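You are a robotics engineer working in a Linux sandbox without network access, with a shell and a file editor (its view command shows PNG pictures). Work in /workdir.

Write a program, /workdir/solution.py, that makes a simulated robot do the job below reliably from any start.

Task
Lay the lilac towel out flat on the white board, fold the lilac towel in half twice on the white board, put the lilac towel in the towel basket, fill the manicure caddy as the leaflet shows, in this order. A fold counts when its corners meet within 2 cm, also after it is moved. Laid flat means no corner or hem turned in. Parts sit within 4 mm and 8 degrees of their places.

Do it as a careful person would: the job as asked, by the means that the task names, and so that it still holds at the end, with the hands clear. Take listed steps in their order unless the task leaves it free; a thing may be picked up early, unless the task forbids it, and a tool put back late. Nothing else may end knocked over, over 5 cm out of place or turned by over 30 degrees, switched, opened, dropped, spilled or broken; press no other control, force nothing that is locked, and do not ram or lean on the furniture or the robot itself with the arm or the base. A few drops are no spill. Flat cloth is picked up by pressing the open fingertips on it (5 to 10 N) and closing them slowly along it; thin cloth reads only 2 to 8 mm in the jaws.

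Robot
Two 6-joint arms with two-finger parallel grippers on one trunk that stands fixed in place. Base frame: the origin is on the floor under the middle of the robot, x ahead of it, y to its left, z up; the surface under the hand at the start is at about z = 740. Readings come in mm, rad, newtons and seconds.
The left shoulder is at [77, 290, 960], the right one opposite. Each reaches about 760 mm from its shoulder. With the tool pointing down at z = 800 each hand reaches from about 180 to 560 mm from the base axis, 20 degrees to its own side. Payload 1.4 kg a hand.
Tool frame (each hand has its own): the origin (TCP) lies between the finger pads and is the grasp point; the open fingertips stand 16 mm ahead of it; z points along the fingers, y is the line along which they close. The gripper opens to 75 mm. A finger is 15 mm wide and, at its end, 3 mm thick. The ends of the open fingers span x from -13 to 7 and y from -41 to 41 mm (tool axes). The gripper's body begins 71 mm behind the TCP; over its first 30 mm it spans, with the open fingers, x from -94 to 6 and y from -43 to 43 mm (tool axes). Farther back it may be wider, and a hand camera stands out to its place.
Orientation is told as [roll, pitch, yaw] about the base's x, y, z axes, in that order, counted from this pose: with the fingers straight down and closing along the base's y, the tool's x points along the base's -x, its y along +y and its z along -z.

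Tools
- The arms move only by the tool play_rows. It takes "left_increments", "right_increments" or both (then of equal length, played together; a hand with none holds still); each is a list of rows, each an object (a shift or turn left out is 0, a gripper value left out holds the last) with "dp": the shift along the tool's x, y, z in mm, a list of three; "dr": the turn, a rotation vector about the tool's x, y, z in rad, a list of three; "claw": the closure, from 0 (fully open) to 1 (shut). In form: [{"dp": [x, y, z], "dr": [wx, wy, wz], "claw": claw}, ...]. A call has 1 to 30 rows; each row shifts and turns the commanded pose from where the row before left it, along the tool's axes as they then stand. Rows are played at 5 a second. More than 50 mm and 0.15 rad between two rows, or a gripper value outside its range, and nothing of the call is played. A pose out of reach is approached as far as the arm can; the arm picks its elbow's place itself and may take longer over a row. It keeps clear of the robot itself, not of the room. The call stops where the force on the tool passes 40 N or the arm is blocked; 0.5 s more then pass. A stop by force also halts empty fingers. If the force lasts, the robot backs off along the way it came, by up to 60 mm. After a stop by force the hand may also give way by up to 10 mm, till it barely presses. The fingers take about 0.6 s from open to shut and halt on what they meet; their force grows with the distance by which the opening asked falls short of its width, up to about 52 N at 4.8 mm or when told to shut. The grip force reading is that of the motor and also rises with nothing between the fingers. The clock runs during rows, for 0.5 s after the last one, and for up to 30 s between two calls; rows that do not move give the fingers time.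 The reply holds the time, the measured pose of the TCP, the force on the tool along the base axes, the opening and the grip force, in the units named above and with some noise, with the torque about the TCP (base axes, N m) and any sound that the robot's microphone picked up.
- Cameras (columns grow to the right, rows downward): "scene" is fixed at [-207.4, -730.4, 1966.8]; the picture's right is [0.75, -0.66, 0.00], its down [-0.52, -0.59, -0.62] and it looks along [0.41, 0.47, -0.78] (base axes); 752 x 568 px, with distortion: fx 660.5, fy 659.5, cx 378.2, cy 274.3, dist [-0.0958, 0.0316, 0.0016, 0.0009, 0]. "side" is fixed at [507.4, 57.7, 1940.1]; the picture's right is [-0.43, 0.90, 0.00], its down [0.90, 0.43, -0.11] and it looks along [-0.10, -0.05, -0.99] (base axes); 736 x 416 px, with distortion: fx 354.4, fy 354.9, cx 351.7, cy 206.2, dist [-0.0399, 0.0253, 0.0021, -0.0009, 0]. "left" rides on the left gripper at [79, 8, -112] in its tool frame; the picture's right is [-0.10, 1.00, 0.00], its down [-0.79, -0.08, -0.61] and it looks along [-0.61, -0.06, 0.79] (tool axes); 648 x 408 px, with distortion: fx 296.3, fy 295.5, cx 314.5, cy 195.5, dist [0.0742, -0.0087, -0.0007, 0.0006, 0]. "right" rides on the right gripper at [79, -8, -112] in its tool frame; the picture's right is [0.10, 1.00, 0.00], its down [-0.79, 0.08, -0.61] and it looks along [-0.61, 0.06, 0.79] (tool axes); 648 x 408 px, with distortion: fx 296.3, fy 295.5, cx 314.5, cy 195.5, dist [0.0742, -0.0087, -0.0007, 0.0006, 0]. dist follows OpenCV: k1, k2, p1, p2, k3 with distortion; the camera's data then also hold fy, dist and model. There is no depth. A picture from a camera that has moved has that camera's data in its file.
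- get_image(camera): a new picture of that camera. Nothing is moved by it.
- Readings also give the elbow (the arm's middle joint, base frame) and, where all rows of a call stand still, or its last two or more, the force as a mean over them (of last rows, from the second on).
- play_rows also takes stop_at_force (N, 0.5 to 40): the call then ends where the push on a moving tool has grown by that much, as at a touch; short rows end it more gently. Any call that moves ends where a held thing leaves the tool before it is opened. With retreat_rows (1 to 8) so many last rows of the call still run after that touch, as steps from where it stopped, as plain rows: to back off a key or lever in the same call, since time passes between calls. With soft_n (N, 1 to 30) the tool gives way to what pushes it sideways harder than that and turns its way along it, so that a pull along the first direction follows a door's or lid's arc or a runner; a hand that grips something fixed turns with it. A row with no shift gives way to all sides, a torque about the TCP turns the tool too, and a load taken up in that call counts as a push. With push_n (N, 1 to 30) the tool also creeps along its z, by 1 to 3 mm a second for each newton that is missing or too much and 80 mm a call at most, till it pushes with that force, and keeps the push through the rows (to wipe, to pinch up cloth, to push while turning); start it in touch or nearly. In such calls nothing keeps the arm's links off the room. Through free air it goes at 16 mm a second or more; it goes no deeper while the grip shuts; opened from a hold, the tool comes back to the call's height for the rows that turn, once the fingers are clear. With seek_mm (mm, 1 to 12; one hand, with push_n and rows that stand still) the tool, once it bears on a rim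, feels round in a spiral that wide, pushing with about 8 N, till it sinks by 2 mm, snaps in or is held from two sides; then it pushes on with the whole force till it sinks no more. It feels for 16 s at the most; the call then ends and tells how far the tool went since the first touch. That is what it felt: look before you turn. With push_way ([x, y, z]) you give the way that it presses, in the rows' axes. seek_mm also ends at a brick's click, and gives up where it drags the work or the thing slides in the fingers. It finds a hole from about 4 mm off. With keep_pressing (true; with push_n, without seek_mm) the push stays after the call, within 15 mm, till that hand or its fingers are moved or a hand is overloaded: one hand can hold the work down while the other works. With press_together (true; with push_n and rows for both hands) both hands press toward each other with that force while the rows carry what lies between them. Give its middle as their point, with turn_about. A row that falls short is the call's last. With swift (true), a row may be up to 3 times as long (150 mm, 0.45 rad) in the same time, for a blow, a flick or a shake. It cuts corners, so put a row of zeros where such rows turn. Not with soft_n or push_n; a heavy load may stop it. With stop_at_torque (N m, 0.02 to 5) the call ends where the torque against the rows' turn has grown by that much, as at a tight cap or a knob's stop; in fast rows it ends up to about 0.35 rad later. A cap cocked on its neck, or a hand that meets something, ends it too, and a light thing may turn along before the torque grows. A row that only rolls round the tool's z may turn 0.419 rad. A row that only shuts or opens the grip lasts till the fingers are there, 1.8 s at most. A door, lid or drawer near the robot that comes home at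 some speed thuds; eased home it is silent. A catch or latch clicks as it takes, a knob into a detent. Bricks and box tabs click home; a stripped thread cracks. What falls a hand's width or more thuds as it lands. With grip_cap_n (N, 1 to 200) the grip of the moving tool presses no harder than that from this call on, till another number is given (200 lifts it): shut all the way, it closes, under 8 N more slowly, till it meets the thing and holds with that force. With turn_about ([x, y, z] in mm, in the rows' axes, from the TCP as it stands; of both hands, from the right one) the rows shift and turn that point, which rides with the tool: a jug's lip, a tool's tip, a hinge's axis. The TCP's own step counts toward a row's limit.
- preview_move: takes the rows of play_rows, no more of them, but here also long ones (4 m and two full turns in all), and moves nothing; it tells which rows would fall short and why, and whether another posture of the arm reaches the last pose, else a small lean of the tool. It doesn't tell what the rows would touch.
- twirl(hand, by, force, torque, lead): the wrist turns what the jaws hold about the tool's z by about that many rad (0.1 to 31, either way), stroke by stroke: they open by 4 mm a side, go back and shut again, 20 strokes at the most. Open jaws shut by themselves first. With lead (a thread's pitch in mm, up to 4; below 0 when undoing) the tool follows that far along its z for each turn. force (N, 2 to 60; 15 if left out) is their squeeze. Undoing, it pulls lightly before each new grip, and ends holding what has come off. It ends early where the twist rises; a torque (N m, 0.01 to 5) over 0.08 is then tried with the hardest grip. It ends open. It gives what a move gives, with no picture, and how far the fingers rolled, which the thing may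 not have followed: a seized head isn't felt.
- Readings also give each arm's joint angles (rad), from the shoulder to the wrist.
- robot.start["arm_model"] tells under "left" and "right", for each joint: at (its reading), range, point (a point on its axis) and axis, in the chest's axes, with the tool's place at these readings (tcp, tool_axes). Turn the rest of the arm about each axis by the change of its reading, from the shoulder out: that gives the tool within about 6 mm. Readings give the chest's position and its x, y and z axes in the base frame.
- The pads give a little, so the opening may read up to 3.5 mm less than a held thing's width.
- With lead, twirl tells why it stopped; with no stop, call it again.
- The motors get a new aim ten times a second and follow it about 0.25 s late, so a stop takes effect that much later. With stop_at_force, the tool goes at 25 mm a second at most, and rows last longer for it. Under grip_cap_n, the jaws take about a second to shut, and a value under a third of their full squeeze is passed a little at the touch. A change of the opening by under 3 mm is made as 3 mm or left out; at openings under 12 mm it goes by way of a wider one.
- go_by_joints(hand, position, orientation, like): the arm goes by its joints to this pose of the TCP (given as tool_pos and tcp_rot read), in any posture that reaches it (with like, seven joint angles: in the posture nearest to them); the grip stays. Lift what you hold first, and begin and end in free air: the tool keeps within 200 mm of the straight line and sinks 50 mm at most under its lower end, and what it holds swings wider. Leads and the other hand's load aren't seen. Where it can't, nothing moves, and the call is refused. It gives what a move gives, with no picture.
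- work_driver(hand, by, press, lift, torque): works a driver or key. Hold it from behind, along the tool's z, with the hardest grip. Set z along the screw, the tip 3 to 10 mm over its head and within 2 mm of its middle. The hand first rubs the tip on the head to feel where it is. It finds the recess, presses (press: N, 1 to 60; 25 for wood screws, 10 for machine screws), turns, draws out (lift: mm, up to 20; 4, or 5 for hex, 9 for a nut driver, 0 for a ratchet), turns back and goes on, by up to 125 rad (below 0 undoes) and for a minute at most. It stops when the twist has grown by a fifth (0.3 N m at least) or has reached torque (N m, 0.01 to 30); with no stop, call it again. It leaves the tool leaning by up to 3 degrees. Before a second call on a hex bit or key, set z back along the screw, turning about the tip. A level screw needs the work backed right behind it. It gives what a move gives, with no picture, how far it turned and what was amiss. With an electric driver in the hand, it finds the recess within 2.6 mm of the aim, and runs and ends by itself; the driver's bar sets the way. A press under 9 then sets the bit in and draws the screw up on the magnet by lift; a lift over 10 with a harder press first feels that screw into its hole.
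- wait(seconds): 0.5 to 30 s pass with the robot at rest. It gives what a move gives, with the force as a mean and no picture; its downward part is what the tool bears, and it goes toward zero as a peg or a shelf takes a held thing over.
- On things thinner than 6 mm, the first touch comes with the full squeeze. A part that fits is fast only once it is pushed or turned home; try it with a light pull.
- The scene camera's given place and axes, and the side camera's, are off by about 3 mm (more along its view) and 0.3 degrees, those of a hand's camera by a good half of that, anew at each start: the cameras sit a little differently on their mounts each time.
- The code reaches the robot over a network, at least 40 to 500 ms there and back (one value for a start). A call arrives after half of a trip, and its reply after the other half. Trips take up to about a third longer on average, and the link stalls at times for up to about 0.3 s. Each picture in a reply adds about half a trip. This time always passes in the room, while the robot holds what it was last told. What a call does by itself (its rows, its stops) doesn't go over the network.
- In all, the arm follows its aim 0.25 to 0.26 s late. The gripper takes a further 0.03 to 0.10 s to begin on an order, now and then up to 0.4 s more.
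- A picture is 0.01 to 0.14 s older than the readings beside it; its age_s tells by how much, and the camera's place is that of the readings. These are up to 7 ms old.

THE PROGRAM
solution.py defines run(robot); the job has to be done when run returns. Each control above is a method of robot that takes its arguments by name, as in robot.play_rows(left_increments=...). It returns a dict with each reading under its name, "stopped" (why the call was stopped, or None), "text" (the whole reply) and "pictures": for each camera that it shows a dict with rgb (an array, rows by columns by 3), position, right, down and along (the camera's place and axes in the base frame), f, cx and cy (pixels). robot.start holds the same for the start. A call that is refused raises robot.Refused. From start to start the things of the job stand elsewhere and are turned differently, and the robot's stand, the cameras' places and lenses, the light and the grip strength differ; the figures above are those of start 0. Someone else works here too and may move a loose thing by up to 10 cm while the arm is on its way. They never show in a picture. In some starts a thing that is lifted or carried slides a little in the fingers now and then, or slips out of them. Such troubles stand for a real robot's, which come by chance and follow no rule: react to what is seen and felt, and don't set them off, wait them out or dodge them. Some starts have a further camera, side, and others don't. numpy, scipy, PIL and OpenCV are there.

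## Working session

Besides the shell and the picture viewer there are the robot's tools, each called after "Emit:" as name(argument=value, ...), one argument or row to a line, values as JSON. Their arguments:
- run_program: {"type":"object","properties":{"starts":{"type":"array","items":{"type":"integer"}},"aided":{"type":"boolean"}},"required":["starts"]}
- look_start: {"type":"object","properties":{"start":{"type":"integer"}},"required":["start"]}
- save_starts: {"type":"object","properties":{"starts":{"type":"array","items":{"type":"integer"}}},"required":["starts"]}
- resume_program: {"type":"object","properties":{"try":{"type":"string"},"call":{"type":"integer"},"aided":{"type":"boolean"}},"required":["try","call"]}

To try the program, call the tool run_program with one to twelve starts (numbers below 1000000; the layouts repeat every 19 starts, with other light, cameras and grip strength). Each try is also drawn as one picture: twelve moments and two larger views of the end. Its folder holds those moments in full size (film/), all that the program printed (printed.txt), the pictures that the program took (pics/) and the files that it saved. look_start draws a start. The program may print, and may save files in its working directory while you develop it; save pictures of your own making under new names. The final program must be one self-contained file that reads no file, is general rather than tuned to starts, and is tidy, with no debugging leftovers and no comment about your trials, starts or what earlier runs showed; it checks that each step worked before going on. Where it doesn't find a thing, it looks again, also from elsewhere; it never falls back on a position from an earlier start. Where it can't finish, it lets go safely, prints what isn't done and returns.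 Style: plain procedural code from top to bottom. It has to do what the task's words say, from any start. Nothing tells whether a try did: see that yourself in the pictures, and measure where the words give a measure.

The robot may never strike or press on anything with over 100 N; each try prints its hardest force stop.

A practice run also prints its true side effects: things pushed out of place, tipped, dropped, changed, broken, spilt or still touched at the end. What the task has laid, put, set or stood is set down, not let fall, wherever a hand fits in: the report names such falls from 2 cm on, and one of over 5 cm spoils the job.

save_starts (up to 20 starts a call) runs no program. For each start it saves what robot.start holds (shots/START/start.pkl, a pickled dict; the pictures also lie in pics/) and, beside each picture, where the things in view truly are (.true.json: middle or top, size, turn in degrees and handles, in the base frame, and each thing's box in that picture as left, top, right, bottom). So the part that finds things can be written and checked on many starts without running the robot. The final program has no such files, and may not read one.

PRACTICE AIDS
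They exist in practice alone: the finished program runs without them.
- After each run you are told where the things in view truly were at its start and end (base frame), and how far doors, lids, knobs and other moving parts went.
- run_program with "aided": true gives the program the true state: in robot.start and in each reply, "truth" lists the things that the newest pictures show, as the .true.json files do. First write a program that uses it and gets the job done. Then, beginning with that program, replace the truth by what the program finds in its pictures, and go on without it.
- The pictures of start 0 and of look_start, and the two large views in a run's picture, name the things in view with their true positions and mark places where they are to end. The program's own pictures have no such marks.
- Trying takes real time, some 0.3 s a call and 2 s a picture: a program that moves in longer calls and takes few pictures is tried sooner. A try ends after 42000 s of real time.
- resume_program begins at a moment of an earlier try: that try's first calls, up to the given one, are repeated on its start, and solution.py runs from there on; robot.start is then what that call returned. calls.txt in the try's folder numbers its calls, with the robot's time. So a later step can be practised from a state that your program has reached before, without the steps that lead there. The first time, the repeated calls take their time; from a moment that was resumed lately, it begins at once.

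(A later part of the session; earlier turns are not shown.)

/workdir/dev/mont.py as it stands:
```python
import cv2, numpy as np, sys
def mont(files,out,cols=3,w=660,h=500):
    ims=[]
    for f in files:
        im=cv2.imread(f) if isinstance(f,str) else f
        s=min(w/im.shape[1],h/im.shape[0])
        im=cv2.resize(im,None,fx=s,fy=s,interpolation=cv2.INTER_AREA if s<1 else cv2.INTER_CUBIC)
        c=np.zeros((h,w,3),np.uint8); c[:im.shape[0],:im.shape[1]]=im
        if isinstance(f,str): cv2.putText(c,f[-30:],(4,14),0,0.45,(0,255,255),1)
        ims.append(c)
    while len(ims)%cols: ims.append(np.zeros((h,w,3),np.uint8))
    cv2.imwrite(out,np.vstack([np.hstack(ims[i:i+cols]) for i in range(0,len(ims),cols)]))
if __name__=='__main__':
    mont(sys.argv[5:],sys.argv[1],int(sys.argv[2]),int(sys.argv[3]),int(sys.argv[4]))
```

Emit:
run_program(
  starts=[0,2,5],
  aided=true,
)

```text
start 0: the program ran to its end; ended at 122 s after 73 calls; force stops 0; side effects: none; picture: runs/004_start0/film.png
truly, at the start (base frame, mm): lilac towel middle [522.0, -68.0, 763.0], its own corners [[450.0, 14.0, 748.0], [434.0, -114.0, 748.0], [596.0, -112.0, 748.0], [537.0, 18.0, 748.0]], 31% lying open; white board top [480.0, -68.0, 744.0], turned -91.0 degrees; towel basket top [441.0, -447.0, 745.0], turned -94.0 degrees; manicure caddy middle [568.0, 299.0, 753.0], turned -86.0 degrees; base coat bottle middle [343.0, 276.0, 780.0], turned -90.0 degrees; red lacquer bottle middle [323.0, 384.0, 780.0], turned 168.0 degrees; plum lacquer bottle middle [291.0, 256.0, 776.0], turned -20.0 degrees; top coat bottle middle [390.0, 433.0, 776.0], turned 117.0 degrees; remover bottle middle [414.0, 230.0, 789.0], turned -90.0 degrees; cuticle oil bottle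 middle [397.0, 367.0, 785.0], turned 113.0 degrees; hand cream pot middle [414.0, 305.0, 771.0], turned -90.0 degrees; white board middle [480.0, -68.0, 742.0], turned -91.0 degrees; bottle tray middle [380.0, 305.0, 744.0], turned -90.0 degrees; towel basket middle [441.0, -447.0, 762.0], turned -94.0 degrees
truly, at the end (base frame, mm): lilac towel middle [438.0, -144.0, 761.0], its own corners [[440.0, -41.0, 753.0], [392.0, -71.0, 749.0], [570.0, -110.0, 761.0], [514.0, -85.0, 759.0]], 34% lying open; white board top [480.0, -68.0, 744.0], turned -91.0 degrees; towel basket top [441.0, -447.0, 745.0], turned -94.0 degrees; manicure caddy middle [568.0, 299.0, 753.0], turned -86.0 degrees; base coat bottle middle [343.0, 276.0, 780.0], turned -90.0 degrees; red lacquer bottle middle [323.0, 384.0, 780.0], turned 168.0 degrees; plum lacquer bottle middle [291.0, 256.0, 776.0], turned -20.0 degrees; top coat bottle middle [390.0, 433.0, 776.0], turned 117.0 degrees; remover bottle middle [414.0, 230.0, 789.0], turned -90.0 degrees; cuticle oil bottle middle [397.0, 367.0, 785.0], turned 113.0 degrees; hand cream pot middle [414.0, 305.0, 771.0], turned -90.0 degrees; towel basket middle [441.0, -447.0, 762.0], turned -94.0 degrees; bottle tray middle [380.0, 305.0, 744.0], turned -90.0 degrees
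, -0.5, 0.4] w 75.0 0.1
pic right real 2.2
park t 75.4 real 8.9 None []
    right cmd [ 200. -520.  960.] err [ 2.9  2.5 -0.9] [-0.38 -0.79  0.45] F [-1.0, 2.6, -2.4] w 75.0 0.1
above t 79.5 real 8.5 None []
    right cmd [ 451.7 -104.7  850. ] err [ 1.6 -2.3  1.9] [-0.19 -0.87 -0.5 ] F [-5.4, -3.1, -1.3] w 41.0 0.1
pic right real 2.1
above t 81.3 real 4.7 None []
    right cmd [ 451.7 -104.7  785. ] err [ 1.9 -0.7  5.6] [-0.19 -0.87 -0.5 ] F [-2.0, -0.3, 1.2] w 41.0 0.1
pic right real 1.8
press t 84.4 real 17.1 None []
    right cmd [ 451.7 -104.7  785. ] err [  0.4  -0.9 -15. ] [-0.38 -0.52 -0.38] F [-3.0, -1.4, 5.0] w 41.0 0.0
pic right real 2.9
pinch t 90.6 real 64.9 None []
    left cmd [200. 520. 960.] err [-1.7  1.8  1.3] [ 0.94 -0.13  0.44] F [-0.6, -0.7, 0.0] w 75.0 0.1
    right cmd [ 451.7 -104.7  785. ] err [  2.3   2.6 -18.4] [ 0.35 -0.92  0.3 ] F [-1.3, 0.0, 8.0] w 0.0 47.0
pic right real 3.8
lift t 92.7 real 17.5 None []
    right cmd [ 451.7 -104.7  900. ] err [ -4.7  -2.1 -39.6] [-1.06  2.03  0.13] F [-1.1, -0.8, -1.0] w 0.0 46.9
pic right real 2.7
pic scene real 3.9
lift t 96.4 real 24.6 None []
    right cmd [ 420.  -60. 1200.] err [  3.4  -0.6 -38. ] [-1.67  2.88 -0.64] F [3.0, 0.0, 2.9] w 0.0 46.9
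pic right real 3.1
pic scene real 3.6
pic side real 3.4
look t 101.1 real 25.3 None []
    left cmd [300. 200. 900.] err [-0.3  3.3  1.7] [ 0.49 -0.34  0.73] F [1.0, 0.7, 1.5] w 75.0 0.0
pic left real 2.3
park t 105.1 real 22.6 None []
    left cmd [200. 520. 960.] err [-0.9 -3.7 -0.1] [ 0.01 -0.82 -0.76] F [-1.5, -2.4, -1.8] w 75.0 0.0
lay t 107.1 real 13.7 None []
    right cmd [ 500.   50. 1120.] err [-21.2 -32.8 -14.3] [ 1.11 -2.01 -0.3 ] F [-1.7, -2.1, -1.8] w 0.0 46.9
lay t 110.6 real 22.4 None []
    right cmd [420. -80. 900.] err [-12.  -22.4 -16.3] [ 1.3  -2.62 -0.21] F [-1.0, -0.3, -0.1] w 0.0 46.8
lay t 113.3 real 17.9 None []
    right cmd [ 340. -220.  790.] err [ -0.6 -15.9 -19.9] [ 1.91 -4.03  0.32] F [-0.2, 0.1, 0.8] w 0.0 47.1
pic scene real 2.7
pic side real 2.9
open t 115.9 real 8.4 None []
    right cmd [ 340. -220.  790.] err [ -0.9 -17.1 -21.1] [ 1.99 -3.76  0.05] F [-0.2, 0.5, 1.0] w 74.8 0.0
up t 117.8 real 3.9 None []
    right cmd [ 300. -220.  950.] err [-14.  -26.6 -31.7] [ 1.69 -2.8  -0.84] F [-0.7, -0.2, -0.8] w 74.8 0.1
pic right real 1.6
park t 121.2 real 7.3 None []
    right cmd [ 200. -520.  960.] err [-12.5 -20.  -42.9] [ 1.71 -3.51  0.52] F [-0.6, 3.5, -0.5] w 74.8 0.1
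pic scene real 2.4
pic side real 1.9

start 2: the program ran to its end; ended at 134 s after 73 calls; force stops 0; side effects: none; picture: runs/004_start2/film.png
truly, at the start (base frame, mm): lilac towel middle [450.0, 54.0, 763.0], its own corners [[376.0, 133.0, 748.0], [364.0, 5.0, 748.0], [525.0, 12.0, 748.0], [462.0, 141.0, 748.0]], 31% lying open; white board top [408.0, 53.0, 744.0], turned -89.0 degrees; towel basket top [387.0, -353.0, 745.0], turned -86.0 degrees; manicure caddy middle [548.0, 429.0, 753.0], turned -100.0 degrees; base coat bottle middle [293.0, 376.0, 780.0], turned -90.0 degrees; red lacquer bottle middle [346.0, 413.0, 780.0], turned -111.0 degrees; plum lacquer bottle middle [293.0, 319.0, 780.0], turned -90.0 degrees; top coat bottle middle [293.0, 433.0, 780.0], turned -90.0 degrees; remover bottle middle [364.0, 330.0, 789.0], turned -90.0 degrees; cuticle oil bottle middle [237.0, 400.0, 781.0], turned 127.0 degrees; hand cream pot middle [363.0, 476.0, 771.0], turned 28.0 degrees; white board middle [408.0, 53.0, 742.0], turned -89.0 degrees; bottle tray middle [331.0, 405.0, 744.0], turned -90.0 degrees; towel basket middle [387.0, -353.0, 762.0], turned -86.0 degrees
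truly, at the end (base frame, mm): lilac towel middle [429.0, -139.0, 764.0], its own corners [[427.0, -18.0, 748.0], [475.0, -46.0, 748.0], [507.0, -95.0, 748.0], [510.0, -96.0, 754.0]], 28% lying open; white board top [408.0, 53.0, 744.0], turned -89.0 degrees; towel basket top [396.0, -395.0, 745.0], turned -84.0 degrees; manicure caddy middle [548.0, 429.0, 753.0], turned -100.0 degrees; base coat bottle middle [293.0, 376.0, 780.0], turned -90.0 degrees; red lacquer bottle middle [346.0, 413.0, 780.0], turned -111.0 degrees; plum lacquer bottle middle [293.0, 319.0, 780.0], turned -90.0 degrees; top coat bottle middle [293.0, 433.0, 780.0], turned -90.0 degrees; remover bottle middle [364.0, 330.0, 789.0], turned -90.0 degrees; cuticle oil bottle middle [237.0, 400.0, 781.0], turned 127.0 degrees; hand cream pot middle [363.0, 476.0, 771.0], turned 28.0 degrees; bottle tray middle [331.0, 405.0, 744.0], turned -90.0 degrees; towel basket middle [396.0, -395.0, 762.0], turned -84.0 degrees
-0.03  1.22 -0.06] F [2.1, 2.7, 0.7] w 75.0 0.1
pic right real 1.4
park t 85.0 real 10.1 None []
    right cmd [ 200. -520.  960.] err [-1.1  0.  -1.8] [-0.46  0.18  0.7 ] F [0.8, -0.9, -0.9] w 75.0 0.0
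above t 89.7 real 10.4 None []
    right cmd [381.4  14.9 850. ] err [ 2.8 -1.7  4.5] [ 0.42 -1.34 -0.63] F [-4.0, -4.4, -1.2] w 40.9 0.1
pic right real 1.3
above t 91.5 real 2.8 None []
    right cmd [381.4  14.9 785. ] err [4.1 1.  8.8] [ 0.43 -1.34 -0.57] F [0.1, 1.0, 0.8] w 40.9 0.0
pic right real 2.1
press t 94.5 real 16.3 None []
    right cmd [381.4  14.9 785. ] err [  4.1   2.3 -16.5] [ 0.83 -1.24 -0.45] F [-4.5, -3.0, 3.2] w 40.9 0.1
pic right real 2.9
pinch t 103.6 real 97.5 None []
    left cmd [200. 520. 960.] err [-0.9 -0.2  2.2] [ 0.51  0.69 -0.6 ] F [-0.6, -0.4, -0.1] w 75.0 0.1
    right cmd [381.4  14.9 785. ] err [  3.1   5.  -19.8] [ 1.53 -0.84 -0.15] F [0.1, -0.4, 8.9] w 2.5 17.1
pic right real 3.8
lift t 105.6 real 20.9 None []
    right cmd [381.4  14.9 900. ] err [ -1.9  -3.2 -32.4] [-1.43  1.36  0.02] F [2.3, 1.6, -1.2] w 2.0 13.5
pic right real 2.8
pic scene real 3.9
lift t 109.0 real 21.8 None []
    right cmd [ 420.  -60. 1200.] err [ -0.1   5.9 -33.5] [-2.81  2.44 -0.18] F [-1.4, -0.5, -4.0] w 0.3 3.9
pic right real 2.2
pic scene real 3.4
pic side real 2.5
look t 113.5 real 18.1 None []
    left cmd [300. 200. 900.] err [1.8 2.1 4.4] [ 0.16 -0.29  0.57] F [0.5, 1.0, 1.5] w 75.0 0.1
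pic left real 2.3
park t 117.4 real 18.7 None []
    left cmd [200. 520. 960.] err [ 2.1 -2.5  1. ] [ 0.45 -0.77 -1.13] F [-0.8, -3.0, -2.0] w 75.0 0.0
lay t 119.0 real 11.5 None []
    right cmd [ 500.   50. 1120.] err [-25.3 -32.3  -1.7] [ 1.6  -3.63  0.34] F [-2.0, -1.5, -1.4] w 0.3 3.9
lay t 122.5 real 18.6 None []
    right cmd [420. -80. 900.] err [-10.5 -24.5 -10.7] [ 1.16 -3.48 -0.17] F [2.6, 1.7, -0.3] w 0.3 4.3
lay t 125.2 real 15.2 None []
    right cmd [ 340. -220.  790.] err [  7.9 -13.4  -9.2] [ 3.04 -5.71  0.59] F [0.9, 1.7, 1.0] w 0.0 3.6
pic scene real 3.7
pic side real 3.6
open t 127.6 real 9.6 None []
    right cmd [ 340. -220.  790.] err [  3.5 -13.3 -11.9] [ 3.5  -4.97  0.4 ] F [-0.5, 2.0, 3.5] w 74.8 0.0
up t 129.5 real 4.2 None []
    right cmd [ 300. -220.  950.] err [-13.4 -25.8 -25.7] [ 1.86 -2.97 -0.43] F [0.3, -0.1, -0.7] w 75.0 0.1
pic right real 1.6
park t 132.9 real 6.0 None []
    right cmd [ 200. -520.  960.] err [-11.3 -26.2 -36.8] [ 1.05 -3.93  0.95] F [-0.7, 3.6, -1.3] w 75.0 0.0
pic scene real 2.5
pic side real 1.6

start 5: the program ran to its end; ended at 141 s after 73 calls; force stops 0; side effects: none; picture: runs/004_start5/film.png
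truly, at the start (base frame, mm): lilac towel middle [538.0, -16.0, 763.0], its own corners [[464.0, 64.0, 748.0], [452.0, -65.0, 748.0], [613.0, -57.0, 748.0], [550.0, 71.0, 748.0]], 31% lying open; white board top [496.0, -16.0, 744.0], turned -89.0 degrees; towel basket top [433.0, -405.0, 745.0], turned -92.0 degrees; manicure caddy middle [569.0, 372.0, 753.0], turned -78.0 degrees; base coat bottle middle [347.0, 372.0, 780.0], turned -98.0 degrees; red lacquer bottle middle [290.0, 369.0, 776.0], turned -26.0 degrees; plum lacquer bottle middle [293.0, 229.0, 776.0], turned -88.0 degrees; top coat bottle middle [335.0, 279.0, 780.0], turned 42.0 degrees; remover bottle middle [414.0, 280.0, 789.0], turned -90.0 degrees; cuticle oil bottle middle [423.0, 416.0, 785.0], turned 45.0 degrees; hand cream pot middle [414.0, 355.0, 771.0], turned -90.0 degrees; white board middle [496.0, -16.0, 742.0], turned -89.0 degrees; bottle tray middle [380.0, 355.0, 744.0], turned -90.0 degrees; towel basket middle [433.0, -405.0, 762.0], turned -92.0 degrees
truly, at the end (base frame, mm): lilac towel middle [459.0, -119.0, 765.0], its own corners [[378.0, -22.0, 752.0], [493.0, -2.0, 748.0], [558.0, -51.0, 755.0], [439.0, -42.0, 756.0]], 28% lying open; white board top [497.0, -25.0, 744.0], turned -88.0 degrees; towel basket top [433.0, -405.0, 745.0], turned -92.0 degrees; manicure caddy middle [569.0, 372.0, 753.0], turned -78.0 degrees; base coat bottle middle [347.0, 372.0, 780.0], turned -98.0 degrees; red lacquer bottle middle [290.0, 369.0, 776.0], turned -26.0 degrees; plum lacquer bottle middle [293.0, 229.0, 776.0], turned -88.0 degrees; top coat bottle middle [335.0, 279.0, 780.0], turned 42.0 degrees; remover bottle middle [414.0, 280.0, 789.0], turned -90.0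 degrees; cuticle oil bottle middle [423.0, 416.0, 785.0], turned 45.0 degrees; hand cream pot middle [414.0, 355.0, 771.0], turned -90.0 degrees; towel basket middle [433.0, -405.0, 762.0], turned -92.0 degrees; bottle tray middle [380.0, 355.0, 744.0], turned -90.0 degrees
2   0.3  -0.48] F [1.5, 0.8, 0.1] w 75.0 0.0
pic right real 1.6
park t 84.8 real 9.7 None []
    right cmd [ 200. -520.  960.] err [-0.8  1.8  0.9] [-0.81  0.09 -0.34] F [-1.8, 2.2, -1.3] w 75.0 0.1
above t 89.5 real 11.2 None []
    right cmd [469.4 -55.1 850. ] err [14.6  4.1  3. ] [ 1.65 -4.   -0.81] F [-2.1, -0.9, -0.1] w 40.9 0.1
pic right real 1.8
above t 91.8 real 6.2 None []
    right cmd [469.4 -55.1 785. ] err [ 3.5 -0.8 -5.1] [-0.85  0.11 -0.68] F [5.6, 3.6, 0.3] w 40.9 0.0
pic right real 3.5
press t 95.3 real 24.5 None []
    right cmd [469.4 -55.1 785. ] err [ -1.3  -3.5 -18.3] [-1.19  0.71 -0.56] F [2.8, 1.1, 5.3] w 40.9 0.1
pic right real 6.0
pinch t 105.0 real 95.8 None []
    left cmd [200. 520. 960.] err [0.  0.2 2. ] [ 0.51 -0.47 -0.53] F [-0.9, 0.2, -0.4] w 75.0 0.1
    right cmd [469.4 -55.1 785. ] err [ -0.4   0.4 -22.4] [-0.1   0.41 -0.17] F [-3.1, -1.8, 8.4] w 0.0 42.6
pic right real 5.8
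lift t 107.5 real 19.2 None []
    right cmd [469.4 -55.1 900. ] err [ 13.7   8.1 -43.1] [ 2.56 -4.28 -0.16] F [-3.6, -1.8, -1.5] w 0.0 42.3
pic right real 4.2
pic scene real 5.2
lift t 111.8 real 21.4 None []
    right cmd [ 420.  -60. 1200.] err [ -3.1  -3.4 -54.4] [-0.83  0.54 -0.46] F [1.3, 1.1, 2.4] w 0.0 42.2
pic right real 4.0
pic scene real 5.2
pic side real 5.0
look t 117.5 real 26.0 None []
    left cmd [300. 200. 900.] err [-1.7  2.5  1.8] [0.18 0.33 0.99] F [-0.3, 0.6, 1.4] w 75.0 0.0
pic left real 3.2
park t 122.0 real 22.6 None []
    left cmd [200. 520. 960.] err [-0.1 -1.6  0.8] [ 0.23 -0.49 -0.72] F [-1.7, -2.5, -1.7] w 75.0 0.0
lay t 124.1 real 13.6 None []
    right cmd [ 500.   50. 1120.] err [-10.3 -12.1 -41.1] [ 0.82 -1.87  0.18] F [-1.8, -1.6, -2.6] w 0.0 42.3
lay t 127.8 real 21.5 None []
    right cmd [420. -80. 900.] err [ -3.8  -6.8 -43.4] [ 0.58 -2.1  -0.28] F [1.0, 0.1, 1.6] w 0.0 42.1
lay t 130.7 real 17.7 None []
    right cmd [ 340. -220.  790.] err [ 16.2  11.5 -29.5] [ 4.28 -4.43  0.41] F [-0.4, 3.0, 12.8] w 0.0 42.3
pic scene real 4.3
pic side real 5.3
open t 134.1 real 12.7 None []
    right cmd [ 340. -220.  790.] err [ 13.9  26.5 -25.7] [ 8.12 -3.93  0.45] F [-2.3, 6.1, 17.5] w 74.2 0.1
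up t 136.2 real 6.1 None []
    right cmd [ 300. -220.  950.] err [ -7.2  -7.7 -55.4] [ 0.74 -0.77 -0.6 ] F [0.8, 0.5, -0.4] w 75.0 0.0
pic right real 1.8
park t 140.1 real 6.7 None []
    right cmd [ 200. -520.  960.] err [ -5.2  -6.4 -57.9] [ 0.38 -1.86  0.42] F [-1.1, 2.1, -1.3] w 75.0 0.1
pic scene real 3.0
pic side real 2.2
```

```bash
cd /workdir; ls -lt --time-style=full-iso runs/*/printed.txt runs/*/solution.py | head
```

```text
-rw-r--r-- 1 agent agent  5858 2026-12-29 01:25:59.292851710 +0000 runs/004_start5/printed.txt
-rw-r--r-- 1 agent agent  5852 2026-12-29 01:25:04.324849701 +0000 runs/004_start2/printed.txt
-rw-r--r-- 1 agent agent  5873 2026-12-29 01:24:32.800848549 +0000 runs/004_start0/printed.txt
-rw-r--r-- 1 agent agent  2389 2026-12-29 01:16:21.372495021 +0000 runs/004_start5/solution.py
-rw-r--r-- 1 agent agent  2389 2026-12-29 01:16:21.043086431 +0000 runs/004_start2/solution.py
-rw-r--r-- 1 agent agent  2389 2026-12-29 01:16:17.772607386 +0000 runs/004_start0/solution.py
-rw-r--r-- 1 agent agent 10620 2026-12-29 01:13:34.281050261 +0000 runs/003_start0/printed.txt
-rw-r--r-- 1 agent agent  1136 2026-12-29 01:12:18.494096128 +0000 runs/003_start0/solution.py
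-rw-r--r-- 1 agent agent  2866 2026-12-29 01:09:36.180815778 +0000 runs/002_start0/printed.txt
-rw-r--r-- 1 agent agent  2583 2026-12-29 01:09:25.828056409 +0000 runs/002_start0/solution.py
```

```bash
cd /workdir; ls runs/004_start0/pics | grep png | tail -16 | tr '\n' ' '; python3 dev/mont.py v/m1.png 4 500 360 $(ls runs/004_start0/pics/*.png | tail -16); python3 dev/mont.py v/m2.png 4 500 360 $(ls runs/004_start2/pics/*.png | tail -16)
```

```text
053_right.png 057_right.png 059_right.png 061_right.png 065_right.png 067_right.png 068_scene.png 070_right.png 071_scene.png 072_side.png 074_left.png 081_scene.png 082_side.png 085_right.png 088_scene.png 089_side.png 
```

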